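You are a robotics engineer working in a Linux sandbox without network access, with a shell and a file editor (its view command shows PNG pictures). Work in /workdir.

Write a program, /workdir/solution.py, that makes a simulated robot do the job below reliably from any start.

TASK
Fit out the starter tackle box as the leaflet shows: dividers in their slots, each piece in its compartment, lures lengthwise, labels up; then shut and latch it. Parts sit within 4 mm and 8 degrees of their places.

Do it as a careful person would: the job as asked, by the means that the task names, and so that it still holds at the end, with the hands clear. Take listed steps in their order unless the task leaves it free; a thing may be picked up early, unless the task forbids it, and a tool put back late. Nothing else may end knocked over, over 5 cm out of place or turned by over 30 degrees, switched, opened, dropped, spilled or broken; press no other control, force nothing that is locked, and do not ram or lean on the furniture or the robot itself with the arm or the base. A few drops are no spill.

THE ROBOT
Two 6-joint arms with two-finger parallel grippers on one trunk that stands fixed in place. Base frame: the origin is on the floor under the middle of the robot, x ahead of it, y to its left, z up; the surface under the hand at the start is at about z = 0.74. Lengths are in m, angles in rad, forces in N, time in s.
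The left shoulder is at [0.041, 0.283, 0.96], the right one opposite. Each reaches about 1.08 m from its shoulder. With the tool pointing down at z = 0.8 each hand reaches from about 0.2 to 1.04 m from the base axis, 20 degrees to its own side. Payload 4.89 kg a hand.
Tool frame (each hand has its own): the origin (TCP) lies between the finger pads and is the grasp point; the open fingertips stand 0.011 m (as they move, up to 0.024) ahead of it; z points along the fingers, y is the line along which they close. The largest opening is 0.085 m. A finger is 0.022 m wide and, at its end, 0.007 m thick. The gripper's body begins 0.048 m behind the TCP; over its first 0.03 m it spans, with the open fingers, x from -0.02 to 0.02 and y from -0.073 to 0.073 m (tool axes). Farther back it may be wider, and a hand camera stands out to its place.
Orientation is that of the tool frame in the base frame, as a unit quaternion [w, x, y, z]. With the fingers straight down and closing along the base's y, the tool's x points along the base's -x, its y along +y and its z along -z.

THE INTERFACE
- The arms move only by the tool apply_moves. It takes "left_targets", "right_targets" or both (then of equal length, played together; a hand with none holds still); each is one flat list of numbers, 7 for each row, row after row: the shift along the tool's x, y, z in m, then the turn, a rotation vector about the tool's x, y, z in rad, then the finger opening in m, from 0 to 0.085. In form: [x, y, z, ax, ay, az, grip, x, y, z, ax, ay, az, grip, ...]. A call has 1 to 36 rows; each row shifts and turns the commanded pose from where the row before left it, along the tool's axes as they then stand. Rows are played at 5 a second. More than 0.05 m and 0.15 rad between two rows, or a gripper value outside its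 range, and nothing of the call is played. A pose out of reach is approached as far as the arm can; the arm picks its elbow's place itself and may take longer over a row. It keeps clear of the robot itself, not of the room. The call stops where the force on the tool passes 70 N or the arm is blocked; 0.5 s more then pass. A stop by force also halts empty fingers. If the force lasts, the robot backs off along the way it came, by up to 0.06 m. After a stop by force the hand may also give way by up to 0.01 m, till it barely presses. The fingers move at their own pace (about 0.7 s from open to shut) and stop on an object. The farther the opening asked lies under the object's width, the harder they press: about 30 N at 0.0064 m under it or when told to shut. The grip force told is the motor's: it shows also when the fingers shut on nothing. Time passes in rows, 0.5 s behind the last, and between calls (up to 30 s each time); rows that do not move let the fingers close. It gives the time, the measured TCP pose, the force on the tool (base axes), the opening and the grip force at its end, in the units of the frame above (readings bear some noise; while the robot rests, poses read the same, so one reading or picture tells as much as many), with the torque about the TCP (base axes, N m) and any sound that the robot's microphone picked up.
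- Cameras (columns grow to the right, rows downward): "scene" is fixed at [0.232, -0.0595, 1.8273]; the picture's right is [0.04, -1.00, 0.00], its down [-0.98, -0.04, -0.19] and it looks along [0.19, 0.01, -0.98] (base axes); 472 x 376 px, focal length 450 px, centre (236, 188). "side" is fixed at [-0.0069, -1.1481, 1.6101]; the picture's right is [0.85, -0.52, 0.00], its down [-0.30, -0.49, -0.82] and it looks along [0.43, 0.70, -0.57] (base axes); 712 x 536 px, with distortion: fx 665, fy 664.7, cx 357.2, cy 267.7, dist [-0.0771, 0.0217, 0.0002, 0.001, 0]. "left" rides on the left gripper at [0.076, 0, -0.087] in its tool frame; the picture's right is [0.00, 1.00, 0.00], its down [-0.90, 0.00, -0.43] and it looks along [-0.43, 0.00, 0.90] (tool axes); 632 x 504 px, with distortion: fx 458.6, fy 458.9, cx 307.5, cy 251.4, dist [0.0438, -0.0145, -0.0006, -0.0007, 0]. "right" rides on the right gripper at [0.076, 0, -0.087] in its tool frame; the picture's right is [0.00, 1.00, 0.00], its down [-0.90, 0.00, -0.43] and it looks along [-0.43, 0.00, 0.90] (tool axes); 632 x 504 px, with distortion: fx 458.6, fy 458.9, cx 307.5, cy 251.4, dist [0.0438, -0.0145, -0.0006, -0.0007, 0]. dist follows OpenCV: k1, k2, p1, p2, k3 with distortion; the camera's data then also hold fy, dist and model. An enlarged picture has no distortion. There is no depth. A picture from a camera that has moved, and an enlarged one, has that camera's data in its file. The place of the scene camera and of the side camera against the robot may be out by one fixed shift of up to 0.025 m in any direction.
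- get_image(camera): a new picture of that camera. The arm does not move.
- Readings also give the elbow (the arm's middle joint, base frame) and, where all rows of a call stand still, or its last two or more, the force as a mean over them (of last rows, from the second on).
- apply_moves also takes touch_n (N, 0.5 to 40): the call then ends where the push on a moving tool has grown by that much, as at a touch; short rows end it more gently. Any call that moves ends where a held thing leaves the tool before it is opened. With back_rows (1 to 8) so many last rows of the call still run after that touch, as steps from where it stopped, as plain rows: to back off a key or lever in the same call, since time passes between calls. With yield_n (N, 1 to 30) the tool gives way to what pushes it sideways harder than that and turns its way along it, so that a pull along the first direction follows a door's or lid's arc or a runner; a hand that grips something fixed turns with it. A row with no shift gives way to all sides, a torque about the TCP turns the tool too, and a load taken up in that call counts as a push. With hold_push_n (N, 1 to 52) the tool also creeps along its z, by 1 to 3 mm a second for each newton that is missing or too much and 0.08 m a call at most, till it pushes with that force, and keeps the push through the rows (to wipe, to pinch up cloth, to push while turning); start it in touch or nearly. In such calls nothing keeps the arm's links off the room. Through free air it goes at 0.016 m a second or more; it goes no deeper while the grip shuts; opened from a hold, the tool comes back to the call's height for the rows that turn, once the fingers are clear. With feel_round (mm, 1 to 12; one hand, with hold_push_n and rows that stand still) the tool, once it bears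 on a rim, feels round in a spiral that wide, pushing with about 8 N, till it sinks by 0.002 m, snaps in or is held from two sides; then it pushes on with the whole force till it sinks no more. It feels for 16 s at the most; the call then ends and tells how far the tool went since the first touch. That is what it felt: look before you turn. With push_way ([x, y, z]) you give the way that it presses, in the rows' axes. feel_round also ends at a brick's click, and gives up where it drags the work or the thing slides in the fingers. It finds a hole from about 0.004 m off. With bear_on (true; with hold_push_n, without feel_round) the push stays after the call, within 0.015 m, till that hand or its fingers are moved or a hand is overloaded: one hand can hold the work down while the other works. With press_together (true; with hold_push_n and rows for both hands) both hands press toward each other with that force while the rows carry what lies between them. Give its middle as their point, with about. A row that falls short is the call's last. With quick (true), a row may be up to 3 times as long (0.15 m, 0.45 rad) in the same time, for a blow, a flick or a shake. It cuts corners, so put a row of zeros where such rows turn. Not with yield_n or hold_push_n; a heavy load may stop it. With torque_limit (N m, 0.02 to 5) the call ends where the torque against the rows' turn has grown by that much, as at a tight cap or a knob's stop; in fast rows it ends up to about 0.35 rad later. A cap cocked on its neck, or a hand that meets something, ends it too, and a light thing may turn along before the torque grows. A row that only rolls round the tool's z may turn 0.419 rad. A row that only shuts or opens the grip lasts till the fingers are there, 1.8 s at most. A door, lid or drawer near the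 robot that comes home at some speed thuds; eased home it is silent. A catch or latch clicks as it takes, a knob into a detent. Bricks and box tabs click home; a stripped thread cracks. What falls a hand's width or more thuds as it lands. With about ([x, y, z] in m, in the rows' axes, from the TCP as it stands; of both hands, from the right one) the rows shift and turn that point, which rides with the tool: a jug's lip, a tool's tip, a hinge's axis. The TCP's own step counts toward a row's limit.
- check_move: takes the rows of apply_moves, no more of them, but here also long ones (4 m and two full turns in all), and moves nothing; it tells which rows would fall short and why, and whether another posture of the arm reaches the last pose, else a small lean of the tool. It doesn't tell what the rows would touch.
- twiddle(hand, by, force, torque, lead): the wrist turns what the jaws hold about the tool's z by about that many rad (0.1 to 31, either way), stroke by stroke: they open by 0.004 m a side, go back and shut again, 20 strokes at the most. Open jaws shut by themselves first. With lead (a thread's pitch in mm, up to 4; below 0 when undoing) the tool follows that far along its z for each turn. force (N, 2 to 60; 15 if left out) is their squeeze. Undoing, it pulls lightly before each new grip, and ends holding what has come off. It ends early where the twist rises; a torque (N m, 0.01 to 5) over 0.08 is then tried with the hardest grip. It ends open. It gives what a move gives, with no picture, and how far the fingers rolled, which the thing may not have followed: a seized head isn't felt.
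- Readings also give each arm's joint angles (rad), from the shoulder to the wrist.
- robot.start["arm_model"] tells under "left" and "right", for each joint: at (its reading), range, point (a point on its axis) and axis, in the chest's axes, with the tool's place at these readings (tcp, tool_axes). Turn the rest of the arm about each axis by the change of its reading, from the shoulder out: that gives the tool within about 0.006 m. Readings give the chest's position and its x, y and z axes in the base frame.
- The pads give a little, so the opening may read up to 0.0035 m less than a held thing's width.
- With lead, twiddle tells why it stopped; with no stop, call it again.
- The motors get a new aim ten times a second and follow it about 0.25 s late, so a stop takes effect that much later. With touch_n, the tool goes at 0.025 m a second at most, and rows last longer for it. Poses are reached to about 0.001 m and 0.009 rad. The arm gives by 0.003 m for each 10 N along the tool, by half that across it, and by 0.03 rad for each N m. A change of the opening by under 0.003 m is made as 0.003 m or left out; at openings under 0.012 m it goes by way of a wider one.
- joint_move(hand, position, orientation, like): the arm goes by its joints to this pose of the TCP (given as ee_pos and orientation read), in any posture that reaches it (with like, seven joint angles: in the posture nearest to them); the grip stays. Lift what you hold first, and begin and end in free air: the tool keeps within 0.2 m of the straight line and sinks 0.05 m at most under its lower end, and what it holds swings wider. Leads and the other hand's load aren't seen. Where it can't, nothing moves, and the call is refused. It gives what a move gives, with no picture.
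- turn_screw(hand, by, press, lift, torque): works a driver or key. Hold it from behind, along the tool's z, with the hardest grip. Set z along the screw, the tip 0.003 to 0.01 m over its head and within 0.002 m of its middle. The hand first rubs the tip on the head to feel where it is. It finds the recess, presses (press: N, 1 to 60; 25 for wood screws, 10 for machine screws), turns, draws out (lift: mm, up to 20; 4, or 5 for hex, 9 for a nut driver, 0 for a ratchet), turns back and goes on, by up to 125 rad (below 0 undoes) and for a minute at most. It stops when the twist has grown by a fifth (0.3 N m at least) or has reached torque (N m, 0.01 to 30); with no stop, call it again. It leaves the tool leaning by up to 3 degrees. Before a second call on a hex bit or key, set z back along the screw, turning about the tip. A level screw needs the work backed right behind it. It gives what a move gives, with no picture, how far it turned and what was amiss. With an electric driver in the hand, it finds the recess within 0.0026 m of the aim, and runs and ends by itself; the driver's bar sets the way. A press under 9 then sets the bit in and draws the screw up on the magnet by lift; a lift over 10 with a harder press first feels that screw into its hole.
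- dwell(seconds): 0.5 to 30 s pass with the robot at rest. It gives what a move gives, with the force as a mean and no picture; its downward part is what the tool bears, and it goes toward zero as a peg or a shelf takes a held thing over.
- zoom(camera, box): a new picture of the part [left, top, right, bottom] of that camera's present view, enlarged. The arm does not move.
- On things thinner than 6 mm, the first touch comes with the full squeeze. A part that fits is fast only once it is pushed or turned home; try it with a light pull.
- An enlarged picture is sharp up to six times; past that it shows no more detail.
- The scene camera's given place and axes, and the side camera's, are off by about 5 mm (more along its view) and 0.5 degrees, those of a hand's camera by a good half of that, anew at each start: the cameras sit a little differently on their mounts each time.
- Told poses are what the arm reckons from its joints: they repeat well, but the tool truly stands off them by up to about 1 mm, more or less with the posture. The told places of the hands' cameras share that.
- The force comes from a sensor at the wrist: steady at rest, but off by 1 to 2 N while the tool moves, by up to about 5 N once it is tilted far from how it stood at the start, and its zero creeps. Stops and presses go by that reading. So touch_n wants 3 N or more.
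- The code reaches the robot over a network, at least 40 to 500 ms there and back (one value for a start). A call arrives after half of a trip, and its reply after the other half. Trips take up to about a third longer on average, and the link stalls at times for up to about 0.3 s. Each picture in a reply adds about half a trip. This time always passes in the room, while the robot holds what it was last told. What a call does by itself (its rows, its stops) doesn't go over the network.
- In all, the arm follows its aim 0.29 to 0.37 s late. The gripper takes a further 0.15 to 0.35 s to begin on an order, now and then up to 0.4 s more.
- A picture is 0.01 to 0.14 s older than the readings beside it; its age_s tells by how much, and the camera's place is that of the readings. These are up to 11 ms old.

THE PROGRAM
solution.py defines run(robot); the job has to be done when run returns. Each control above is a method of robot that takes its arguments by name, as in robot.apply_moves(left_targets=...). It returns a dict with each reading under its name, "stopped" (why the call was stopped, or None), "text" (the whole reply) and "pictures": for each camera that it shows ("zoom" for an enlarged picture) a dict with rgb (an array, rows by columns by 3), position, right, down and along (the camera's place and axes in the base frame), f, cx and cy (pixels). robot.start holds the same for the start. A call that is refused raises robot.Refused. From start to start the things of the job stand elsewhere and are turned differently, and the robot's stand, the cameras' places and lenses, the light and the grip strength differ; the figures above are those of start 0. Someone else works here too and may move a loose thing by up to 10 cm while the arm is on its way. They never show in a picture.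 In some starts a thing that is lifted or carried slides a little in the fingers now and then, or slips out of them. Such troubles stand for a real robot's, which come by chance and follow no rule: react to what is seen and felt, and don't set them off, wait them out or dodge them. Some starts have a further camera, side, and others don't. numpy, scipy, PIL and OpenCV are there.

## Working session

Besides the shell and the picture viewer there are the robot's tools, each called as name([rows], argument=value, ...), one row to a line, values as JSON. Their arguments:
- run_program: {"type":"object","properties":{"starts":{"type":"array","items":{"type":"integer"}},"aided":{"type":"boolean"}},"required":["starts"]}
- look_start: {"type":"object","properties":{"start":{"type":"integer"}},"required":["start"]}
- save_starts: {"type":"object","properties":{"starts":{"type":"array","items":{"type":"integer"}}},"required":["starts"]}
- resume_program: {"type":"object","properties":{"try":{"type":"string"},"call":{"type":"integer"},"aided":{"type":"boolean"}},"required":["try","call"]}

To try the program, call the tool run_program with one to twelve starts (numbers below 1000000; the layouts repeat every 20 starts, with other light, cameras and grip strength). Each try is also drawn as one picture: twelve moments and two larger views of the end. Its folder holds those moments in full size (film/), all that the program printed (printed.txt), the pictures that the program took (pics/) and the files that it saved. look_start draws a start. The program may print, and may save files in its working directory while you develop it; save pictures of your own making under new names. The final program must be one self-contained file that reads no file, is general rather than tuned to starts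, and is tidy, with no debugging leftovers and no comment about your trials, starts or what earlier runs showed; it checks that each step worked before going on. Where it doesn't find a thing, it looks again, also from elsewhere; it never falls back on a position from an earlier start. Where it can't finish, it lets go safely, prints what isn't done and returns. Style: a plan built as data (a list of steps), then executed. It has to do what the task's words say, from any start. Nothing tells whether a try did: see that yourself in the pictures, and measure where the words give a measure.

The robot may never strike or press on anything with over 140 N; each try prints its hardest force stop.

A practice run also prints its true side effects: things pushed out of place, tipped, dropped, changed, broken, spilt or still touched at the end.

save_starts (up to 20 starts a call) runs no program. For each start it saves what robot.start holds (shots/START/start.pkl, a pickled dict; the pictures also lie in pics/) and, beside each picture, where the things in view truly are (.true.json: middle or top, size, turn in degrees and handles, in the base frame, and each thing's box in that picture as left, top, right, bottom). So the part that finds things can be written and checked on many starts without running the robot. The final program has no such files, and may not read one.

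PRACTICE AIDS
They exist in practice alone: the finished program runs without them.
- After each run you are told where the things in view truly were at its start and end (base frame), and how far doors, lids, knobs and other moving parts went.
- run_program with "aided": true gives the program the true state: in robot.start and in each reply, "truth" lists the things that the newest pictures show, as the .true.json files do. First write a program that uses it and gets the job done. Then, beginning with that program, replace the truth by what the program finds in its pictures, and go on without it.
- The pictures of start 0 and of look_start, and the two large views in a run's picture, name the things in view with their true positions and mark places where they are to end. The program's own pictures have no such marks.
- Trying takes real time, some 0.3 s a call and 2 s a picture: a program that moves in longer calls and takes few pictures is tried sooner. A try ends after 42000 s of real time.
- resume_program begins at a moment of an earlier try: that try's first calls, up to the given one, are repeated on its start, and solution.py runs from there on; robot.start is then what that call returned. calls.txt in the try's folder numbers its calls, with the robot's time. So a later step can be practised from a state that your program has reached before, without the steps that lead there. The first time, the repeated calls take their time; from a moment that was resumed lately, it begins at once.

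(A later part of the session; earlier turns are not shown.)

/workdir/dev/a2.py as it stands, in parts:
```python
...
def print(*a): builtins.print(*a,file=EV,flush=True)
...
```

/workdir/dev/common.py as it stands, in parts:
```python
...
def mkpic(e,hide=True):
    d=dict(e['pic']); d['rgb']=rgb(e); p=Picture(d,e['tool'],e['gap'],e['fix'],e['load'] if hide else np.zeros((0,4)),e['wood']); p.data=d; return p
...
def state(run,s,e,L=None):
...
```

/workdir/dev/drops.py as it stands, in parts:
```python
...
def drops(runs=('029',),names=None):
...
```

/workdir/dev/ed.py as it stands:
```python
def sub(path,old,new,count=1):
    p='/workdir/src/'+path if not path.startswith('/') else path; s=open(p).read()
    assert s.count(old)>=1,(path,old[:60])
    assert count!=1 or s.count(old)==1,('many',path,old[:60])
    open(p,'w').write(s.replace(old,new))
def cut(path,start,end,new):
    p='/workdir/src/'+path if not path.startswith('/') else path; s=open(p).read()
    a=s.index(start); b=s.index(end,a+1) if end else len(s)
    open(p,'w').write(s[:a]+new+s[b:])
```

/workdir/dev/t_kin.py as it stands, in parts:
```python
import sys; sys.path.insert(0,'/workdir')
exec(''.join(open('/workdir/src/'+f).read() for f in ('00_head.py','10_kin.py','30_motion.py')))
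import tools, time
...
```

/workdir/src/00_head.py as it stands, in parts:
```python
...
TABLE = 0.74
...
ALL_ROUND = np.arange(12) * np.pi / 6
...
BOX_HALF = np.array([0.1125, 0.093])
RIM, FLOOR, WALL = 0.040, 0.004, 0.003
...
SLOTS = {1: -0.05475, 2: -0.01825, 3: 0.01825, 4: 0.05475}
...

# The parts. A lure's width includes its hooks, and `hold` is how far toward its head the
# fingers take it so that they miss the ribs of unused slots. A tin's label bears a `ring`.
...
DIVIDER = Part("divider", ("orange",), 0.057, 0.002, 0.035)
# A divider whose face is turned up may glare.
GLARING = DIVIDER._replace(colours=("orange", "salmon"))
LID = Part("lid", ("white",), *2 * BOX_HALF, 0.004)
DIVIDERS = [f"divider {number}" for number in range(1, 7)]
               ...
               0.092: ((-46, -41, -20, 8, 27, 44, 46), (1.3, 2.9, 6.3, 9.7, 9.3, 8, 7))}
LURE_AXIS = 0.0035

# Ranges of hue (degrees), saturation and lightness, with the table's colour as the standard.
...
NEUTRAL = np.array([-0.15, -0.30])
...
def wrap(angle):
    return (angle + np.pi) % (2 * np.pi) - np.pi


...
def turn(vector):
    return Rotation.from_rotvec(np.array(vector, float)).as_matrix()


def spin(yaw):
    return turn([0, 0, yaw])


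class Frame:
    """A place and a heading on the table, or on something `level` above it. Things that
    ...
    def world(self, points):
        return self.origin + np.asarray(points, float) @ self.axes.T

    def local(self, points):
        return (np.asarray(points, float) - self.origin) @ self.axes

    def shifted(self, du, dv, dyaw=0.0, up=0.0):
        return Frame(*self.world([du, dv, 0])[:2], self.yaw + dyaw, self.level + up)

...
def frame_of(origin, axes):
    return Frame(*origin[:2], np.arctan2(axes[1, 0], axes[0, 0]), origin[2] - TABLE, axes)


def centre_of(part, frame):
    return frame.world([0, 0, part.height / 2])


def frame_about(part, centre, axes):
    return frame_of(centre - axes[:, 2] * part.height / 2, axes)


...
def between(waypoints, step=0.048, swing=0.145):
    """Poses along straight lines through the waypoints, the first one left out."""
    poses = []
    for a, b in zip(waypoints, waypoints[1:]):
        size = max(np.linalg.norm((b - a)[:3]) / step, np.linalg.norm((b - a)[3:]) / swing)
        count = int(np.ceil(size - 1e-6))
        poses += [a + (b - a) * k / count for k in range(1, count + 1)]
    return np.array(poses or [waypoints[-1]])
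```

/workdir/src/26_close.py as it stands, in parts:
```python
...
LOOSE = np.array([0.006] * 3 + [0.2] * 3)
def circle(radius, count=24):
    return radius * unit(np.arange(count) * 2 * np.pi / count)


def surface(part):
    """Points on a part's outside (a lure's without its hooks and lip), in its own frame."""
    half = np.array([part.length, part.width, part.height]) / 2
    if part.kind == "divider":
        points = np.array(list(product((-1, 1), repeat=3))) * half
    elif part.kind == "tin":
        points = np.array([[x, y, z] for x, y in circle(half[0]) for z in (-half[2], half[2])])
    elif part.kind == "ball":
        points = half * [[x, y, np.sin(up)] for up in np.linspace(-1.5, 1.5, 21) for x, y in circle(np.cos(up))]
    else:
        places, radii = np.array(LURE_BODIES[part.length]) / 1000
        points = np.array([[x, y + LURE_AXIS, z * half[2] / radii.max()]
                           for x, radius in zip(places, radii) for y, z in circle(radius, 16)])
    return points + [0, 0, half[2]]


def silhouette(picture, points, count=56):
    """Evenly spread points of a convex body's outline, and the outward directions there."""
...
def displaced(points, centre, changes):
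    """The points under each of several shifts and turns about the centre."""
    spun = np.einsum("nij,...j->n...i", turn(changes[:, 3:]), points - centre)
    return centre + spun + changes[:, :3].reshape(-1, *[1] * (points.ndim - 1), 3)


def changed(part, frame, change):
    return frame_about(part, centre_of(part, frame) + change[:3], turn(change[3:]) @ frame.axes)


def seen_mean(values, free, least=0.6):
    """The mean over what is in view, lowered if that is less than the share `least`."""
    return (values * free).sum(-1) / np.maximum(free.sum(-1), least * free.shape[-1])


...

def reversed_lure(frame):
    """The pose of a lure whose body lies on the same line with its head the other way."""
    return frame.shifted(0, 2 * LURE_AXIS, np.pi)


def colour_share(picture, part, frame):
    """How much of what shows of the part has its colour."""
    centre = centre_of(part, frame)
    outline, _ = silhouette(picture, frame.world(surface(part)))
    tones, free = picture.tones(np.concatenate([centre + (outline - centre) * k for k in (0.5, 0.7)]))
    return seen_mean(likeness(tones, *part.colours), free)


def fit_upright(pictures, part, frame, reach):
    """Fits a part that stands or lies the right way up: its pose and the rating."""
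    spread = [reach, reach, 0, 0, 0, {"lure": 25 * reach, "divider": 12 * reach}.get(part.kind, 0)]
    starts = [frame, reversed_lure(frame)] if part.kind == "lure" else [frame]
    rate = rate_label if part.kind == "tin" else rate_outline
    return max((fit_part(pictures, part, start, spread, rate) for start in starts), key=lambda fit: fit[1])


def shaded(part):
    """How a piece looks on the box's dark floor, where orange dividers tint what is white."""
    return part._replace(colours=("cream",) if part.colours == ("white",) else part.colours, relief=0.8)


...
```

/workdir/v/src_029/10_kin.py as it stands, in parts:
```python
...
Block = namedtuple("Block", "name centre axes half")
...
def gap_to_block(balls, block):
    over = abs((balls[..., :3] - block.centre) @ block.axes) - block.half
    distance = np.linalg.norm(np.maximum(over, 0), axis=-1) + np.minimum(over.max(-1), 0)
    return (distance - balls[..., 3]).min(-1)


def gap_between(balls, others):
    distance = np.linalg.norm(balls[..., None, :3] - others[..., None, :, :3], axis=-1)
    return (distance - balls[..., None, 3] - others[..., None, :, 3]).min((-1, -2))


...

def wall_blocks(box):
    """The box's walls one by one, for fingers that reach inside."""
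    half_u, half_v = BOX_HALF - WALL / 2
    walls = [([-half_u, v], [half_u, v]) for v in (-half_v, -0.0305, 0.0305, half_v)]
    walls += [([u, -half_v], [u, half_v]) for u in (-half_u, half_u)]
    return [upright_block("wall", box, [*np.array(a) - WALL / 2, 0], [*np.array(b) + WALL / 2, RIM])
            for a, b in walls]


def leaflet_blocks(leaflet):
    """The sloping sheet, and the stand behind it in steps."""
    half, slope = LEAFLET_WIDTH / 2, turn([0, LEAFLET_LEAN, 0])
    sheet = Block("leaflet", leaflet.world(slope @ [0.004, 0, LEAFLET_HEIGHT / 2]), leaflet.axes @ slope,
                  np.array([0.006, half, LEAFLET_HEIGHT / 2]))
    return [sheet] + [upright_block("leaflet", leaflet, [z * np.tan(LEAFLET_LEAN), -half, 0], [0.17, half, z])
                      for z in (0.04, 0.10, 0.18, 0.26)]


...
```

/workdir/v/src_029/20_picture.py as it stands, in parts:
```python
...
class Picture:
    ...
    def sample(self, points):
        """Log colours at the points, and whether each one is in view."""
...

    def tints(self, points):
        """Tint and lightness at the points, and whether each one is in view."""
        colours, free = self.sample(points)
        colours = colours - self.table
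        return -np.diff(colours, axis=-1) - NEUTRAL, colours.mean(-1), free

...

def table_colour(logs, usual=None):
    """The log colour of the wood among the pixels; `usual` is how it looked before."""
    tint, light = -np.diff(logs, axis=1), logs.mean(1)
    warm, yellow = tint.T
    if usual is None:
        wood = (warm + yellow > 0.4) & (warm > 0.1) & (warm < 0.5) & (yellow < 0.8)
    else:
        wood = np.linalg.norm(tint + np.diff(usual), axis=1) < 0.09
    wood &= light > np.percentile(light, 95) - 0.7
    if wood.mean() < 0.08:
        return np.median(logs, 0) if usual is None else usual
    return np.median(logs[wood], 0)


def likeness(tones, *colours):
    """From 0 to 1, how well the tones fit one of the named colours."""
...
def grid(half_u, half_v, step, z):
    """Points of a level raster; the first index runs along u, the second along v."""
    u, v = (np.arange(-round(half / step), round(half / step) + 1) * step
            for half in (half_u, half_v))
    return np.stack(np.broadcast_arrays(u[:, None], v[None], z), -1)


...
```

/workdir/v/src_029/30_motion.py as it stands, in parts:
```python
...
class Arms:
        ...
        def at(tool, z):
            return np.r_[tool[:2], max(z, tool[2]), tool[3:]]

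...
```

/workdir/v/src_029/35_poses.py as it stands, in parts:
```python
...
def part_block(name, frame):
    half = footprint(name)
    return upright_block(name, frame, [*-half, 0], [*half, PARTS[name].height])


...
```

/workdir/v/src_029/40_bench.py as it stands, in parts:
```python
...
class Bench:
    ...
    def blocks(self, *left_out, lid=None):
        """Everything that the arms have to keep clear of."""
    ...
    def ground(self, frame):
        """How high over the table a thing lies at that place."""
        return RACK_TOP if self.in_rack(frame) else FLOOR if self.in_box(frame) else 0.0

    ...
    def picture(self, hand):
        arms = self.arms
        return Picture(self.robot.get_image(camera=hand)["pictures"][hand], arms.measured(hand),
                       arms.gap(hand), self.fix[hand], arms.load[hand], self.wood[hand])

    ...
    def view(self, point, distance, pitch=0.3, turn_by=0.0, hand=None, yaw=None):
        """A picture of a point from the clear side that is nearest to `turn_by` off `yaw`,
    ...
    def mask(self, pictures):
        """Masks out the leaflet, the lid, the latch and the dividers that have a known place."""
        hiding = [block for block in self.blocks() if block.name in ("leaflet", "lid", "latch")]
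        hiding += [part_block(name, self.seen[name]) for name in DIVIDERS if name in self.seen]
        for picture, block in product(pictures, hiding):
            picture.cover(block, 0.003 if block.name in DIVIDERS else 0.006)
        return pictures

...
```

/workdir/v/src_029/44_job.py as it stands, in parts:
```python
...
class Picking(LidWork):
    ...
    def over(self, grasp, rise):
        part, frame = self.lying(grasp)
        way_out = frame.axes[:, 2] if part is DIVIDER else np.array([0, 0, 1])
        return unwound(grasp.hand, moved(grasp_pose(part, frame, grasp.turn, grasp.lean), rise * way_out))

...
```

```bash
cd /workdir; cat > src/28_fallen.py <<'E'
# ---------------------------------------------------------------- finding a piece that has fallen

UP = np.array([0.0, 0.0, 1.0])
RADIAL = np.c_[circle(1, 28), np.zeros(28)]
# How much a piece's colours count beside its edges, and the least rating by which it is found.
COLOUR_WEIGHT, LEAST_FALLEN = 0.4, 0.52


def edges_of(picture, part, frame):
    """Points on the edges that a piece shows to a picture, and the directions across them."""
    if not part.rims:
        return silhouette(picture, frame.world(surface(part)))
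    radial = np.tile(RADIAL, (len(part.rims), 1))
    radii, heights = np.repeat([rim[:2] for rim in part.rims], len(RADIAL), axis=0).T
    points = radial * radii[:, None] + heights[:, None] * UP
    sight = frame.local(picture.position) - points
    shown = ((sight * radial).sum(1) > 0) | (heights == part.height * (sight[0, 2] > 0))
    across = np.cross(np.cross(UP, radial), sight)[shown] @ frame.axes.T
    return frame.world(points[shown]), across / np.linalg.norm(across, axis=1, keepdims=True)


def skin_of(picture, part, frame):
    """The patches of a piece that a picture sees: colours, points, and each point's share."""
    if not part.rims:
        centre, (outline, _) = centre_of(part, frame), silhouette(picture, frame.world(surface(part)), 20)
        return [(part.colours, np.concatenate([centre + (outline - centre) * k for k in (0.4, 0.75)]),
                 np.full(40, 1 / 40))]
    patches = [(part.rims[0][2], 0.018 * RADIAL, -UP, 0.01),
               (part.rims[-1][2], 0.018 * RADIAL + part.height * UP, UP, 0.01)]
    patches += [(colour, radius * RADIAL + (low + high) / 2 * UP, RADIAL, high - low)
                for (radius, low, colour), (_, high, _) in zip(part.rims, part.rims[1:])]
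    sight = frame.local(picture.position) - part.height / 2 * UP
    areas = np.array([np.maximum(normal @ sight, np.zeros(len(RADIAL))) * size for *_, normal, size in patches])
    return [((colour,), frame.world(points[area > 0]), area[area > 0] / areas.sum())
            for (colour, points, *_), area in zip(patches, areas) if area.any()]


def rate_fallen(picture, part, frame, changes, reach):
    """For each change of the pose: do the piece's edges show, and its colours between them?"""
    centre, (points, across) = centre_of(part, frame), edges_of(picture, part, frame)
    along = np.cross(across, points - picture.position)
    along /= np.linalg.norm(along, axis=1, keepdims=True)
    logs, free = picture.sample(displaced(points + reach * np.array([across, -across, along, -along]), centre, changes))
    steps = np.linalg.norm(logs[:, ::2] - logs[:, 1::2], axis=-1)
    rating = seen_mean((steps[:, 0] - steps[:, 1]) / (steps.sum(1) + 0.3), free.all(1), 0.75)
    for colours, points, shares in skin_of(picture, part, frame):
        tones, free = picture.tones(displaced(points, centre, changes))
        rating += COLOUR_WEIGHT * (likeness(tones, *colours) * free) @ shares
    return rating


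class Ballot:
    """Lets a picture vote for the centres at which a piece may lie."""

    def __init__(self, picture, part, centres):
        self.picture, self.part = picture, part
        self.pixels = (picture.project(centres) / 2).astype(np.float32)
        slopes = cv2.Sobel(picture.logs, -1, 1, 0) + 1j * cv2.Sobel(picture.logs, -1, 0, 1)
        edges = (slopes ** 2).sum(-1) / ((abs(slopes) ** 2).sum(-1) + 0.5)
        layers = {"straight": edges.real, "slanting": edges.imag}
        for colours in [rim[2:] for rim in part.rims] or [part.colours]:
            layers[colours] = 0.7 * COLOUR_WEIGHT * likeness(tones_of(*picture.tint_of(picture.logs)), *colours)
        self.layers = {key: cv2.pyrDown(cv2.GaussianBlur(np.float32(layer * picture.free), (0, 0), 1.5))
                       for key, layer in layers.items()}

    def votes(self, frame):
        """How well each centre suits the piece if it is turned as in `frame`."""
        project, votes = self.picture.project, 0
        edges, across = edges_of(self.picture, self.part, frame)
        ways = (project(edges + 1e-4 * across) - project(edges)) @ [1, 1j]
        ways = (ways / abs(ways)) ** 2 / len(ways)
        for key, points, weights in [("straight", edges, ways.real), ("slanting", edges, ways.imag),
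                                     *skin_of(self.picture, self.part, frame)]:
            cells = np.round((project(points) - project(centre_of(self.part, frame))) / 2).astype(int)
            reach = abs(cells).max()
            kernel = np.zeros((2 * reach + 1,) * 2)
            np.add.at(kernel, tuple((cells + reach).T[::-1]), weights)
            votes = votes + cv2.filter2D(self.layers[key], -1, kernel, borderType=cv2.BORDER_CONSTANT)
        return cv2.remap(votes, self.pixels, None, cv2.INTER_LINEAR)


def attitude(yaw, tilt):
    """Axes whose x is raised by `tilt` and whose y stays level."""
    return spin(yaw) @ turn([0, -tilt, 0])


def attitudes(part):
    """A coarse choice of the ways in which a piece may be turned."""
    if part.kind == "lure":
        return [attitude(yaw, tilt) for yaw in np.arange(24) * np.pi / 12 for tilt in (-0.8, -0.4, 0, 0.4, 0.8)]
    return [attitude(yaw, tilt) for tilt in ALL_ROUND[:7 if part.rims else 1]
            for yaw in np.linspace(0, 2 * np.pi, max(1, round(16 * np.sin(tilt))), endpoint=False)]


def underside(part, axes):
    """How far under its centre a part reaches when it is turned so."""
    return -((surface(part) - part.height / 2 * UP) @ axes[2]).min()


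def likely_poses(pictures, part, place, solids):
    """The poses round a place for which the pictures vote most, outside the solid things."""
    floor = Frame(*place.xy, 0)
    centres = np.stack([floor.world(grid(0.08, 0.08, 0.002, z)).reshape(-1, 3) for z in np.arange(0.008, 0.06, 0.003)])
    clear = gap_to_blocks(centres[..., None, :], solids) > part.height / 2 - 0.004
    ballots, poses = [Ballot(picture, part, centres) for picture in pictures], []
    for axes in attitudes(part):
        votes = sum(ballot.votes(frame_about(part, floor.world(0.025 * UP), axes)) for ballot in ballots)
        votes *= clear & (centres[..., 2] > TABLE + underside(part, axes) - 0.004)
        for _ in range(4 if part.kind == "ball" else 1):
            centre = centres.reshape(-1, 3)[votes.argmax()]
            poses.append((votes.max(), frame_about(part, centre, axes)))
            votes[np.linalg.norm(centres - centre, axis=-1) < 0.01] = 0
    return [frame for _, frame in sorted(poses, key=lambda entry: -entry[0])[:6]]


def label_rating(pictures, part, frame):
    """How well a tin's label shows; middling if it is turned away from all the pictures."""
    facing = [picture for picture in pictures if frame.local(picture.position)[2] > 0.04]
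    return fit_part(facing, part, frame, LOOSE / 3, rate_label)[1] if facing else 0.35


def hooks_rating(picture, part, frame, side):
    """How well the shank of the tail hook shows, as a thin line, on one side of a lure."""
    along = np.linspace(-0.032, -0.019, 14) - (part.length - 0.073) / 5
    lines = np.broadcast_arrays(along, side * np.arange(0.0085, 0.0166, 0.0004)[:, None], part.height / 2)
    logs, free = picture.sample(frame.world(np.stack(lines, -1)))
    logs = logs.mean(1)
    return free.all() * np.sqrt(max(((logs[3:-3] - logs[:-6]) * (logs[3:-3] - logs[6:])).sum(1).max(), 0))


def squared_up(part, frame, ground):
    """The same pose without the turns that make no difference, and lying flat or on edge
    if it nearly does. `ground` tells the level of what is under a place."""
    x, _, z = frame.axes.T
    centre = centre_of(part, frame)
    yaw, tilt = (np.arctan2(-z[1], -z[0]), np.arccos(z[2])) if part.rims else (frame.yaw, np.arcsin(x[2]))
    square = attitude(yaw, np.round(tilt / (np.pi / 2)) * np.pi / 2)
    lowest = TABLE + ground(Frame(*centre[:2], 0)) + underside(part, square)
    if abs(wrap(4 * tilt)) < 1 and centre[2] < lowest + 0.004:
        return frame_about(part, np.r_[centre[:2], lowest], square)
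    return frame_about(part, centre, attitude(yaw, tilt))


def fit_fallen(pictures, part, place, solids, ground):
    """A piece near a place, however it lies: the piece with its hooks on the side on which
    they show, and its pose or else None."""
    body = shaded(part)._replace(axis=0.0)
    spread = [0.005] * 3 + [0.3 * (part.kind != "ball")] * 3
    fits = [fit_part(pictures, body, start, spread, rate_fallen) for start in likely_poses(pictures, body, place, solids)]
    frame, rating = max(fits, key=lambda fit: fit[1])
    if rating < LEAST_FALLEN:
        return part, None
    if part.rims:
        other = fit_part(pictures, body, changed(body, frame, np.r_[0, 0, 0, np.pi * frame.axes[:, 0]]), spread, rate_fallen)
        frame, _ = max((frame, rating), other, key=lambda fit: fit[1] + 0.5 * label_rating(pictures, body, fit[0]))
    frame = squared_up(body, frame, ground)
    if part.kind == "lure":
        side = max((-1, 1), key=lambda side: sum(hooks_rating(picture, body, frame, side) for picture in pictures))
        part = part._replace(axis=-side * abs(part.axis))
    return part, frame_of(frame.world([0, -part.axis, 0]), frame.axes)


E
cat > v/e.py <<'E'
exec(open('dev/ed.py').read())
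cut('00_head.py','# The parts. A lure','# A divider whose face','''# The parts. The fingertips hold one `depth` under its top. A lure's width includes its hooks,
# so its body's `axis` is off the middle, and `hold` is how far toward its head the fingers
# take it so that they miss the ribs of unused slots. A tin's label bears a `ring`, and its
# `rims` are the radius and height of each edge and the colour above it. `relief` is how
# much it counts that the part is lighter than what lies round it. A `makeshift` shape
# stands in for a part that has fallen over.
Part = namedtuple("Part", "kind colours length width height depth hold axis ring relief rims makeshift",
                  defaults=[0.0, 0.0, 0.0, 0.0, (), False])


def tin(colour, width, ring, *rims):
    return Part("tin", (colour,), width, width, rims[-1][1], 0.006, ring=ring,
                rims=tuple(rim if len(rim) == 3 else (*rim, colour) for rim in rims))


PIECES = {
    "leader spool": tin("blue", 0.044, 0.0154, (0.022, 0), (0.022, 0.0025, "white"), (0.022, 0.0155), (0.022, 0.018)),
    "bead jar": tin("pink", 0.042, 0.0144, (0.020, 0), (0.021, 0.020), (0.021, 0.029)),
    "hook tin": tin("yellow", 0.042, 0.0162, (0.020, 0, "cream"), (0.021, 0.013), (0.021, 0.020)),
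    "green crankbait": Part("lure", ("green",), 0.073, 0.0275, 0.016, 0.013, hold=0.0055, axis=0.0035),
    "purple crankbait": Part("lure", ("purple",), 0.073, 0.0275, 0.016, 0.013, hold=-0.0055, axis=0.0035),
    "split shot tin": tin("dark", 0.042, 0.0162, (0.020, 0, "cream"), (0.021, 0.013), (0.021, 0.020)),
    "popper": Part("lure", ("white",), 0.092, 0.0256, 0.019, 0.016, axis=0.0035),
    "bobber": Part("ball", ("red", "white"), 0.030, 0.030, 0.030, 0.020),
    "sinker": Part("ball", ("dark",), 0.025, 0.025, 0.025, 0.0175),
}
DIVIDER = Part("divider", ("orange",), 0.057, 0.002, 0.035, 0.015)
''')
sub('00_head.py','LID = Part("lid", ("white",), *2 * BOX_HALF, 0.004)','LID = Part("lid", ("white",), *2 * BOX_HALF, 0.004, 0.0)')
sub('00_head.py','LURE_AXIS = 0.0035\n','')
cut('20_picture.py','    def tints(self','def table_colour','''    def tint_of(self, logs):
        logs = logs - self.table
        return -np.diff(logs, axis=-1) - NEUTRAL, logs.mean(-1)

    def tints(self, points):
        """Tint and lightness at the points, and whether each one is in view."""
        logs, free = self.sample(points)
        return *self.tint_of(logs), free

    def tones(self, points):
        """Hue, saturation and lightness at the points, and whether each one is in view."""
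        tint, light, free = self.tints(points)
        return tones_of(tint, light), free


def tones_of(tint, light):
    a, b = np.moveaxis(tint, -1, 0)
    return np.degrees(np.arctan2(b, a)), np.hypot(a, b), light


''')
sub('26_close.py','y + LURE_AXIS','y + part.axis')
cut('26_close.py','def reversed_lure','def colour_share','')
sub('26_close.py','''    starts = [frame, reversed_lure(frame)] if part.kind == "lure" else [frame]''','''    starts = [frame, frame.shifted(0, 2 * part.axis, np.pi)] if part.kind == "lure" else [frame]''')
sub('10_kin.py','def gap_between(','''def gap_to_blocks(points, blocks):
    balls = np.concatenate([points, np.zeros_like(points[..., :1])], -1)
    return np.min([gap_to_block(balls, block) for block in blocks], axis=0)


def gap_between(''')
cut('10_kin.py','def wall_blocks','def leaflet_blocks','''def wall_blocks(box):
    """The box's walls and ribs one by one, for fingers that reach inside."""
    half_u, half_v = BOX_HALF - WALL / 2
    lines = (-half_v, -0.0305, 0.0305, half_v)
    walls = [([0, v], [half_u, WALL / 2]) for v in lines] + [([u, 0], [WALL / 2, half_v]) for u in (-half_u, half_u)]
    walls += [([u, v], [0.003, 0.0045]) for u, v in product(SLOTS.values(), lines)]
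    return [Block("wall", box.world([*middle, RIM / 2]), box.axes, np.array([*half, RIM / 2])) for middle, half in walls]


''')
E
python v/e.py; cat > dev/t_fallen.py <<'E'
exec(open('/workdir/dev/drops.py').read())
rng=np.random.default_rng(1); runs=sys.argv[1].split(','); mode=sys.argv[2]; half=int(sys.argv[3]); ims=[]
cv2.setNumThreads(1)
_fp=fit_part
def fit_part(*a):
    r=_fp(*a)
    if a[-1] is rate_fallen: RAT.append(r[1])
    return r
for k,(run,s,n,E,t,L) in enumerate(drops(runs)):
    if k%2!=half or (len(sys.argv)>4 and PIECES[n].kind not in sys.argv[4]): continue
    job=state(run,s,E[0],L); job.seen.pop(n,None); P=job.mask([mkpic(e) for e in E]); c=np.array(t['centre']); t0=time.time(); RAT=[]
    for p in P: p.hides=job.hidden
    S=job.blocks('box','lid','leaflet','latch','shelf')+wall_blocks(job.box)+[part_block(k,f) for k,f in job.seen.items()]
    place=Frame(*c[:2]+rng.uniform(-.04,.04,2),0)
    if mode=='absent':
        T=[x for e in E for x in e['truth'] if x['name']!='divider' and 'box' not in x['name']]
        S+=[Block('x',np.array(x['centre']),spin(np.radians(x['yaw'])),np.array([x['size'][0],x['size'][1],x['foot_top_z'][1]-x['foot_top_z'][0]])/2) for x in T]
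        n=list(PIECES)[(k*4+1)%9]
    part,f=fit_fallen(P,PIECES[n],place,S,job.ground)
    print(s,n,t['tilt'],np.array(RAT),'-' if f is None else '%s tilt %.0f yaw %.0f axis %d'%((centre_of(part,f)-c)*1e3,np.degrees(np.arccos(f.axes[2,2])),np.degrees(wrap(f.yaw-np.radians(t['yaw']))),part.axis*1e3),'%.0fs'%(time.time()-t0),flush=True)
E
export OMP_NUM_THREADS=1; python dev/t_fallen.py 029 there 0 > v/o0 & python dev/t_fallen.py 029 there 1 > v/o1; wait; cat v/o0 v/o1 | sort -k2
```

```text
213 bead jar 0 [0.96 0.89 0.91 0.83 0.87 0.86 0.9 ] [-0.61 -1.14  0.5 ] tilt 0 yaw -163 axis 0 20s
211 bead jar 180 [0.23 0.21 0.23 0.32 0.33 0.27] - 17s
214 bead jar 90 [0.52 0.68 0.44 0.45 0.4  0.43 0.61] [-0.35 -0.51  0.  ] tilt 90 yaw -89 axis 0 19s
212 bead jar 90 [0.62 0.62 0.54 0.3  0.32 0.34 0.54] [0.44 1.48 0.  ] tilt 90 yaw -89 axis 0 19s
213 green crankbait 151 [0.76 0.54 0.73 0.74 0.71 0.73] [-0.82 -1.29  0.  ] tilt 0 yaw -0 axis -3 17s
212 green crankbait 151 [0.84 0.84 0.82 0.84 0.79 0.63] [-1.   -0.49  0.  ] tilt 0 yaw 0 axis -3 18s
214 green crankbait 180 [0.74 0.73 0.52 0.73 0.74 0.51] [ 0.1  -0.42  0.  ] tilt 0 yaw -0 axis -3 17s
211 green crankbait 29 [0.69 0.69 0.49 0.69 0.69 0.66] [-0.08 -0.03  0.  ] tilt 0 yaw -1 axis 3 18s
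212 hook tin 0 [0.8  0.79 0.78 0.8  0.78 0.74 0.42] [-0.23  0.13  0.  ] tilt 0 yaw 53 axis 0 18s
211 hook tin 180 [0.72 0.57 0.51 0.71 0.58 0.73 0.44] [0.12 0.38 0.  ] tilt 180 yaw 31 axis 0 19s
213 hook tin 180 [0.85 0.87 0.8  0.81 0.82 0.82 0.52] [-1.03 -1.35  0.78] tilt 175 yaw 106 axis 0 18s
214 hook tin 180 [0.88 0.88 0.82 0.83 0.86 0.88 0.45] [-0.17 -0.68  0.  ] tilt 180 yaw 104 axis 0 19s
211 leader spool 0 [0.83 0.83 0.67 0.67 0.82 0.82 0.83] [-0.21 -0.47  0.  ] tilt 0 yaw 52 axis 0 24s
213 leader spool 0 [0.87 0.87 0.8  0.8  0.83 0.83 0.88] [-1.15 -0.26  0.  ] tilt 0 yaw -20 axis 0 24s
212 leader spool 90 [0.78 0.75 0.51 0.52 0.77 0.77 0.81] [-0.09  2.25  0.  ] tilt 90 yaw -90 axis 0 23s
214 leader spool 90 [0.84 0.84 0.81 0.81 0.67 0.67 0.84] [-0.6  -0.75  0.  ] tilt 90 yaw -90 axis 0 22s
211 popper 0 [1.12 1.13 1.11 0.84 0.84 0.8 ] [-0.21  0.5   0.5 ] tilt 0 yaw 1 axis 3 17s
214 popper 26 [0.92 0.88 0.87 0.77 0.85 0.78] [ 0.86 -0.29 -1.05] tilt 26 yaw -0 axis 3 17s
213 popper 33 [0.97 0.99 0.99 0.95 0.72 0.92] [-0.89 -0.29  0.87] tilt 32 yaw -1 axis 3 17s
211 purple crankbait 133 [0.64 0.65 0.53 0.61 0.54 0.54] [-1.21  1.3  -2.  ] tilt 0 yaw -0 axis -3 18s
214 purple crankbait 180 [0.97 0.96 0.95 0.95 0.94 0.72] [-0.32 -1.35  0.  ] tilt 0 yaw -0 axis -3 17s
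213 purple crankbait 180 [0.98 0.98 0.99 0.85 0.98 0.74] [-0.62  1.12  0.  ] tilt 0 yaw 1 axis -3 18s
212 purple crankbait 43 [0.95 0.96 0.95 0.95 0.71 0.83] [ 1.51  0.79 -0.99] tilt 2 yaw 0 axis 3 18s
211 split shot tin 0 [0.58 0.58 0.54 0.5  0.72 0.49 0.59] [ 0.2  -0.25  0.  ] tilt 0 yaw 97 axis 0 20s
212 split shot tin 180 [0.82 0.68 0.94 0.91 0.83 0.93 0.78] [ 0.39 -1.88  0.  ] tilt 180 yaw 164 axis 0 19s
213 split shot tin 90 [0.43 0.65 0.43 0.6  0.43 0.38 0.42] [-0.91 -1.91  0.  ] tilt 90 yaw -91 axis 0 18s
214 split shot tin 90 [0.71 0.55 0.44 0.4  0.41 0.42 0.5 ] [0.18 0.08 0.  ] tilt 90 yaw -90 axis 0 19s
```

```bash
cd /workdir; sed -i "s/P=job.mask(\[mkpic(e) for e in E\]);/P=[mkpic(e) for e in E]; [p.cover(b,.006) for p in P for b in job.blocks() if b.name in('lid','leaflet')];/" dev/t_fallen.py; export OMP_NUM_THREADS=1; (python dev/t_fallen.py 029 there 0 tin; python dev/t_fallen.py 029 absent 0 | sed 's/^/A /') > v/o0 & (python dev/t_fallen.py 029 there 1 tin;python dev/t_fallen.py 029 absent 1| sed 's/^/A /') > v/o1; wait; cat v/o0 v/o1 | grep -v ^A| sort -k2 | cut -c1-110;  cat v/o0 v/o1 | grep ^A| sort -k3 | cut -c1-120
```

```text
213 bead jar 0 [1.01 0.96 0.92 0.92 0.96 0.92 0.97] [-0.69 -1.17  0.5 ] tilt 0 yaw -17 axis 0 15s
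211 bead jar 180 [0.33 0.41 0.33 0.32 0.28 0.33] - 17s
212 bead jar 90 [0.43 0.44 0.42 0.42 0.44 0.39] - 17s
214 bead jar 90 [0.74 0.64 0.48 0.46 0.44 0.45 0.65] [-0.69 -0.09  0.  ] tilt 90 yaw -88 axis 0 13s
212 hook tin 0 [0.8  0.8  0.79 0.8  0.75 0.42 0.42] [-0.28  0.22  0.  ] tilt 0 yaw 63 axis 0 19s
214 hook tin 180 [0.88 0.76 0.84 0.84 0.86 0.86 0.45] [ 0.47 -1.14  0.  ] tilt 180 yaw 117 axis 0 14s
211 hook tin 180 [0.9  0.91 0.91 0.86 0.88 0.82 0.57] [0.1  0.63 0.  ] tilt 180 yaw -44 axis 0 19s
213 hook tin 180 [0.92 0.92 0.9  0.86 0.91 0.87 0.53] [-1.27 -1.25 -0.44] tilt 178 yaw 23 axis 0 16s
211 leader spool 0 [0.83 0.83 0.67 0.67 0.82 0.82 0.83] [-0.21 -0.47  0.  ] tilt 0 yaw 52 axis 0 23s
213 leader spool 0 [0.87 0.87 0.83 0.83 0.86 0.86 0.87] [-1.13 -0.38  0.  ] tilt 0 yaw -16 axis 0 23s
212 leader spool 90 [0.79 0.78 0.78 0.78 0.35 0.35 0.79] [0.39 0.21 0.  ] tilt 90 yaw -91 axis 0 24s
214 leader spool 90 [0.82 0.82 0.57 0.64 0.66 0.68 0.81] [-0.85 -0.66  0.  ] tilt 90 yaw -90 axis 0 17s
211 split shot tin 0 [0.58 0.58 0.54 0.5  0.72 0.49 0.59] [ 0.2  -0.25  0.  ] tilt 0 yaw 97 axis 0 19s
212 split shot tin 180 [0.95 0.67 0.94 0.91 0.95 0.94 0.79] [ 1.22 -0.06  0.  ] tilt 180 yaw -116 axis 0 18s
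213 split shot tin 90 [0.67 0.43 0.44 0.41 0.43 0.41 0.43] [-1.08 -1.98  0.  ] tilt 90 yaw -91 axis 0 19s
214 split shot tin 90 [0.68 0.38 0.37 0.36 0.46 0.39 0.47] [0.58 0.13 0.  ] tilt 90 yaw -90 axis 0 14s
A 211 bead jar 0 [0.21 0.25 0.25 0.23 0.17 0.18] - 13s
A 213 bead jar 151 [0.18 0.17 0.13 0.09 0.12 0.14] - 14s
A 212 bead jar 90 [0.23 0.21 0.2  0.21 0.2  0.31] - 14s
A 213 bobber 0 [0.42 0.48 0.39 0.35] - 6s
A 211 bobber 133 [0.21 0.19 0.21 0.12] - 5s
A 214 bobber 26 [0.21 0.19 0.18 0.18] - 6s
A 214 green crankbait 180 [0.27 0.35 0.22 0.22 0.23 0.22] - 15s
A 211 green crankbait 29 [0.44 0.48 0.47 0.38 0.41 0.39] - 14s
A 213 green crankbait 90 [0.27 0.28 0.3  0.28 0.28 0.29] - 15s
A 214 hook tin 180 [0.39 0.38 0.39 0.4  0.4  0.41] - 14s
A 213 hook tin 180 [0.54 0.51 0.46 0.49 0.52 0.49 0.58] [ 52.81  37.06 -22.4 ] tilt 156 yaw 146 axis 0 15s
A 212 hook tin 90 [0.48 0.46 0.48 0.46 0.45 0.45] - 13s
A 212 leader spool 151 [0.47 0.28 0.28 0.33 0.27 0.24] - 18s
A 211 leader spool 180 [0.18 0.19 0.19 0.16 0.16 0.15] - 16s
A 214 leader spool 90 [0.25 0.25 0.25 0.25 0.25 0.25] - 17s
A 212 popper 180 [0.46 0.42 0.44 0.42 0.41 0.52] - 12s
A 214 popper 180 [0.62 0.62 0.63 0.64 0.62 0.65] [-18.66 -39.29  31.3 ] tilt 1 yaw -167 axis 3 14s
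A 213 popper 33 [0.6  0.61 0.64 0.64 0.57 0.61] [-35.67  -4.63  13.01] tilt 0 yaw -134 axis -3 14s
A 211 purple crankbait 180 [0.32 0.23 0.24 0.28 0.3  0.25] - 14s
A 212 purple crankbait 43 [0.71 0.63 0.59 0.57 0.59 0.61] [ -1.45  -0.5  -14.61] tilt 30 yaw 7 axis 3 15s
A 214 purple crankbait 90 [0.26 0.28 0.29 0.19 0.23 0.27] - 15s
A 213 sinker 0 [0.19 0.18 0.16 0.17] - 6s
A 211 sinker 0 [0.6  0.57 0.41 0.59] [-21.6  -76.62  16.89] tilt 0 yaw 119 axis 0 5s
A 214 sinker 90 [0.32 0.23 0.33 0.34] - 6s
A 212 split shot tin 0 [0.37 0.38 0.36 0.34 0.4  0.36] - 13s
A 211 split shot tin 0 [0.54 0.54 0.53 0.54 0.52 0.47 0.44] [-1.37  3.71 13.87] tilt 148 yaw 131 axis 0 15s
A 213 split shot tin 180 [0.47 0.51 0.43 0.51 0.45 0.43] - 14s
```

```bash
cd /workdir; wc -l src/*.py; cat src/00_head.py
```

```text
   212 src/00_head.py
   144 src/10_kin.py
   144 src/20_picture.py
   123 src/22_box.py
   101 src/24_survey.py
   230 src/26_close.py
   162 src/28_fallen.py
   149 src/30_motion.py
   150 src/35_poses.py
   313 src/40_bench.py
   121 src/42_lid.py
   276 src/44_job.py
   187 src/46_job.py
    55 src/50_plan.py
  2367 total
"""Fit out the starter tackle box as its leaflet shows, then shut and latch it.

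The job is the list PLAN at the end of the file. Everything is found with the
hand cameras, which are calibrated on the box before the work begins.

A tool pose is six numbers: x, y, z, lean about the base's x and y, and yaw.
Box axes: u to the right, v from the latch to the hinge, z up from the table.
"""
from collections import namedtuple
from itertools import cycle, product

import cv2
import numpy as np
from scipy import ndimage
from scipy.optimize import least_squares
from scipy.spatial.transform import Rotation

HANDS = ("left", "right")
TABLE = 0.74
TABLE_DEPTH = 0.69
ALL_ROUND = np.arange(12) * np.pi / 6

# The box.
BOX_HALF = np.array([0.1125, 0.093])
RIM, FLOOR, WALL = 0.040, 0.004, 0.003
CHANNELS = {"front": -0.061, "middle": 0.0, "back": 0.061}
SLOTS = {1: -0.05475, 2: -0.01825, 3: 0.01825, 4: 0.05475}
HINGE = np.array([0.094, 0.042])
TAB_LENGTH, TAB_U = 0.199, 0.070
LID_OPEN = np.radians(136)
LATCH_HINGE = np.array([-0.096, 0.014])

# The leaflet on its stand, and the coloured marks on it (colour, depth behind
# the foot edge, offset to the left of its middle, height).
LEAFLET_WIDTH, LEAFLET_HEIGHT, LEAFLET_LEAN = 0.42, 0.305, np.radians(30)
LEAFLET_MARKS = (("blue", 0.113, 0.157, 0.201), ("pink", 0.077, 0.158, 0.137),
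                 ("purple", 0.040, 0.139, 0.075), ("red", 0.077, 0.080, 0.138),
                 ("green", 0.077, -0.015, 0.137), ("yellow", 0.040, -0.041, 0.075))

# The rack of dividers, and a wooden bar that is only in the way.
RACK_HALF, RACK_PITCH, RACK_TOP, RACK_FLOOR = np.array([0.102, 0.035]), 0.034, 0.016, 0.005
BAR_HALF = np.array([0.060, 0.0175])

# The parts. The fingertips hold one `depth` under its top. A lure's width includes its hooks,
# so its body's `axis` is off the middle, and `hold` is how far toward its head the fingers
# take it so that they miss the ribs of unused slots. A tin's label bears a `ring`, and its
# `rims` are the radius and height of each edge and the colour above it. `relief` is how
# much it counts that the part is lighter than what lies round it. A `makeshift` shape
# stands in for a part that has fallen over.
Part = namedtuple("Part", "kind colours length width height depth hold axis ring relief rims makeshift",
                  defaults=[0.0, 0.0, 0.0, 0.0, (), False])


def tin(colour, width, ring, *rims):
    return Part("tin", (colour,), width, width, rims[-1][1], 0.006, ring=ring,
                rims=tuple(rim if len(rim) == 3 else (*rim, colour) for rim in rims))


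PIECES = {
    "leader spool": tin("blue", 0.044, 0.0154, (0.022, 0), (0.022, 0.0025, "white"), (0.022, 0.0155), (0.022, 0.018)),
    "bead jar": tin("pink", 0.042, 0.0144, (0.020, 0), (0.021, 0.020), (0.021, 0.029)),
    "hook tin": tin("yellow", 0.042, 0.0162, (0.020, 0, "cream"), (0.021, 0.013), (0.021, 0.020)),
    "green crankbait": Part("lure", ("green",), 0.073, 0.0275, 0.016, 0.013, hold=0.0055, axis=0.0035),
    "purple crankbait": Part("lure", ("purple",), 0.073, 0.0275, 0.016, 0.013, hold=-0.0055, axis=0.0035),
    "split shot tin": tin("dark", 0.042, 0.0162, (0.020, 0, "cream"), (0.021, 0.013), (0.021, 0.020)),
    "popper": Part("lure", ("white",), 0.092, 0.0256, 0.019, 0.016, axis=0.0035),
    "bobber": Part("ball", ("red", "white"), 0.030, 0.030, 0.030, 0.020),
    "sinker": Part("ball", ("dark",), 0.025, 0.025, 0.025, 0.0175),
}
DIVIDER = Part("divider", ("orange",), 0.057, 0.002, 0.035, 0.015)
# A divider whose face is turned up may glare.
GLARING = DIVIDER._replace(colours=("orange", "salmon"))
LID = Part("lid", ("white",), *2 * BOX_HALF, 0.004, 0.0)
DIVIDERS = [f"divider {number}" for number in range(1, 7)]
PARTS = {**PIECES, **dict.fromkeys(DIVIDERS, DIVIDER)}

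# A lure's body, by the lure's length: places along it and half widths there, in mm.
LURE_BODIES = {0.073: ((-36.5, -33, -23, -10, 3, 18, 25.5, 28.5), (1.2, 2.7, 5, 8, 10.5, 9.5, 5.5, 2.5)),
               0.092: ((-46, -41, -20, 8, 27, 44, 46), (1.3, 2.9, 6.3, 9.7, 9.3, 8, 7))}

# Ranges of hue (degrees), saturation and lightness, with the table's colour as the standard.
COLOURS = {
    "wood": ((45, 80), (0.22, 0.52), (-0.9, 0.6)),
    "rack": ((30, 67), (0.47, 9), (-9, -0.15)),
    "orange": ((32, 68), (0.75, 9), (-9, 9)),
    "salmon": ((25, 52), (0.60, 0.9), (-0.45, 9)),
    "olive": ((82, 135), (0.15, 0.70), (-9, -0.45)),
    "yellow": ((74, 91), (0.70, 9), (-9, 9)),
    "green": ((91, 145), (0.70, 9), (-1.2, 9)),
    "blue": ((205, 265), (0.18, 9), (-9, 9)),
    "purple": ((280, 322), (0.22, 9), (-9, 9)),
    "pink": ((323, 348), (0.25, 9), (-9, 9)),
    "red": ((352, 385), (0.60, 9), (-9, 9)),
    "dark": ((-999, 999), (-1, 0.19), (-9, -0.20)),
    "white": ((-999, 999), (-1, 0.19), (-0.15, 9)),
    "cream": ((-999, 999), (-1, 0.45), (-0.7, 9)),
}
# Typical tints: log red over green, and log green over blue.
TINTS = {"orange": (0.6, 1.0), "yellow": (0.2, 1.4), "green": (-0.3, 1.1), "blue": (-0.3, -0.6),
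         "purple": (0.4, -0.5), "pink": (0.8, -0.4), "red": (1.4, 0.3), "dark": (0.03, 0.0),
         "white": (0.0, 0.0), "cream": (0.1, 0.15), "salmon": (0.6, 0.55)}
NEUTRAL = np.array([-0.15, -0.30])


class Trouble(Exception):
    """A step did not work out as planned."""


# ---------------------------------------------------------------- geometry

def wrap(angle):
    return (angle + np.pi) % (2 * np.pi) - np.pi


def unit(angle):
    return np.stack([np.cos(angle), np.sin(angle)], -1)


def turn(vector):
    return Rotation.from_rotvec(np.array(vector, float)).as_matrix()


def spin(yaw):
    return turn([0, 0, yaw])


class Frame:
    """A place and a heading on the table, or on something `level` above it. Things that
    have fallen over have `axes` of their own."""

    def __init__(self, x, y, yaw, level=0.0, axes=None):
        self.xy, self.yaw, self.level = np.array([x, y], float), float(yaw), level
        self.origin = np.array([x, y, TABLE + level])
        self.axes = spin(yaw) if axes is None else axes

    def world(self, points):
        return self.origin + np.asarray(points, float) @ self.axes.T

    def local(self, points):
        return (np.asarray(points, float) - self.origin) @ self.axes

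    def shifted(self, du, dv, dyaw=0.0, up=0.0):
        return Frame(*self.world([du, dv, 0])[:2], self.yaw + dyaw, self.level + up)

    def carried(self, start, end):
        """This frame, moved as the frame `start` is moved to `end`."""
        return frame_of(end.world(start.local(self.origin)), end.axes @ start.axes.T @ self.axes)

    def covers(self, points, half):
        return (abs(self.local(points)[..., :2]) < half).all(-1)

    @property
    def upright(self):
        return self.axes[2, 2] > 0.9


def frame_of(origin, axes):
    return Frame(*origin[:2], np.arctan2(axes[1, 0], axes[0, 0]), origin[2] - TABLE, axes)


def centre_of(part, frame):
    return frame.world([0, 0, part.height / 2])


def frame_about(part, centre, axes):
    return frame_of(centre - axes[:, 2] * part.height / 2, axes)


def pose(point, yaw, lean=(0.0, 0.0)):
    """Tool pose; the wrist leans toward the level vector `lean`, by its length in rad."""
    return np.array([*point, -lean[1], lean[0], yaw], float)


def tool_axes(poses):
    poses = np.asarray(poses, float)
    zero = np.zeros(poses.shape[:-1])
    lean = turn(np.stack([poses[..., 3], poses[..., 4], zero], -1))
    return lean @ turn(np.stack([zero, zero, poses[..., 5]], -1)) * [-1, 1, -1]


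def pose_of(point, axes):
    up = -axes[:, 2]
    tilt = np.arctan2(np.hypot(up[0], up[1]), up[2])
    lean = tilt * unit(np.arctan2(up[1], up[0]))
    level = turn([lean[1], -lean[0], 0]) @ axes
    return pose(point, np.arctan2(-level[1, 0], -level[0, 0]), lean)


def moved(tool, shift):
    return tool + np.r_[shift, 0, 0, 0]


def backed(tool, distance):
    """The pose drawn back along its fingers."""
    return moved(tool, -distance * tool_axes(tool)[:, 2])


def finger_tip(opening):
    """How far the fingertips stand ahead of the TCP."""
    return 0.0237 - 0.0127 * (opening / 0.085) ** 2.8


def between(waypoints, step=0.048, swing=0.145):
    """Poses along straight lines through the waypoints, the first one left out."""
    poses = []
    for a, b in zip(waypoints, waypoints[1:]):
        size = max(np.linalg.norm((b - a)[:3]) / step, np.linalg.norm((b - a)[3:]) / swing)
        count = int(np.ceil(size - 1e-6))
        poses += [a + (b - a) * k / count for k in range(1, count + 1)]
    return np.array(poses or [waypoints[-1]])
```

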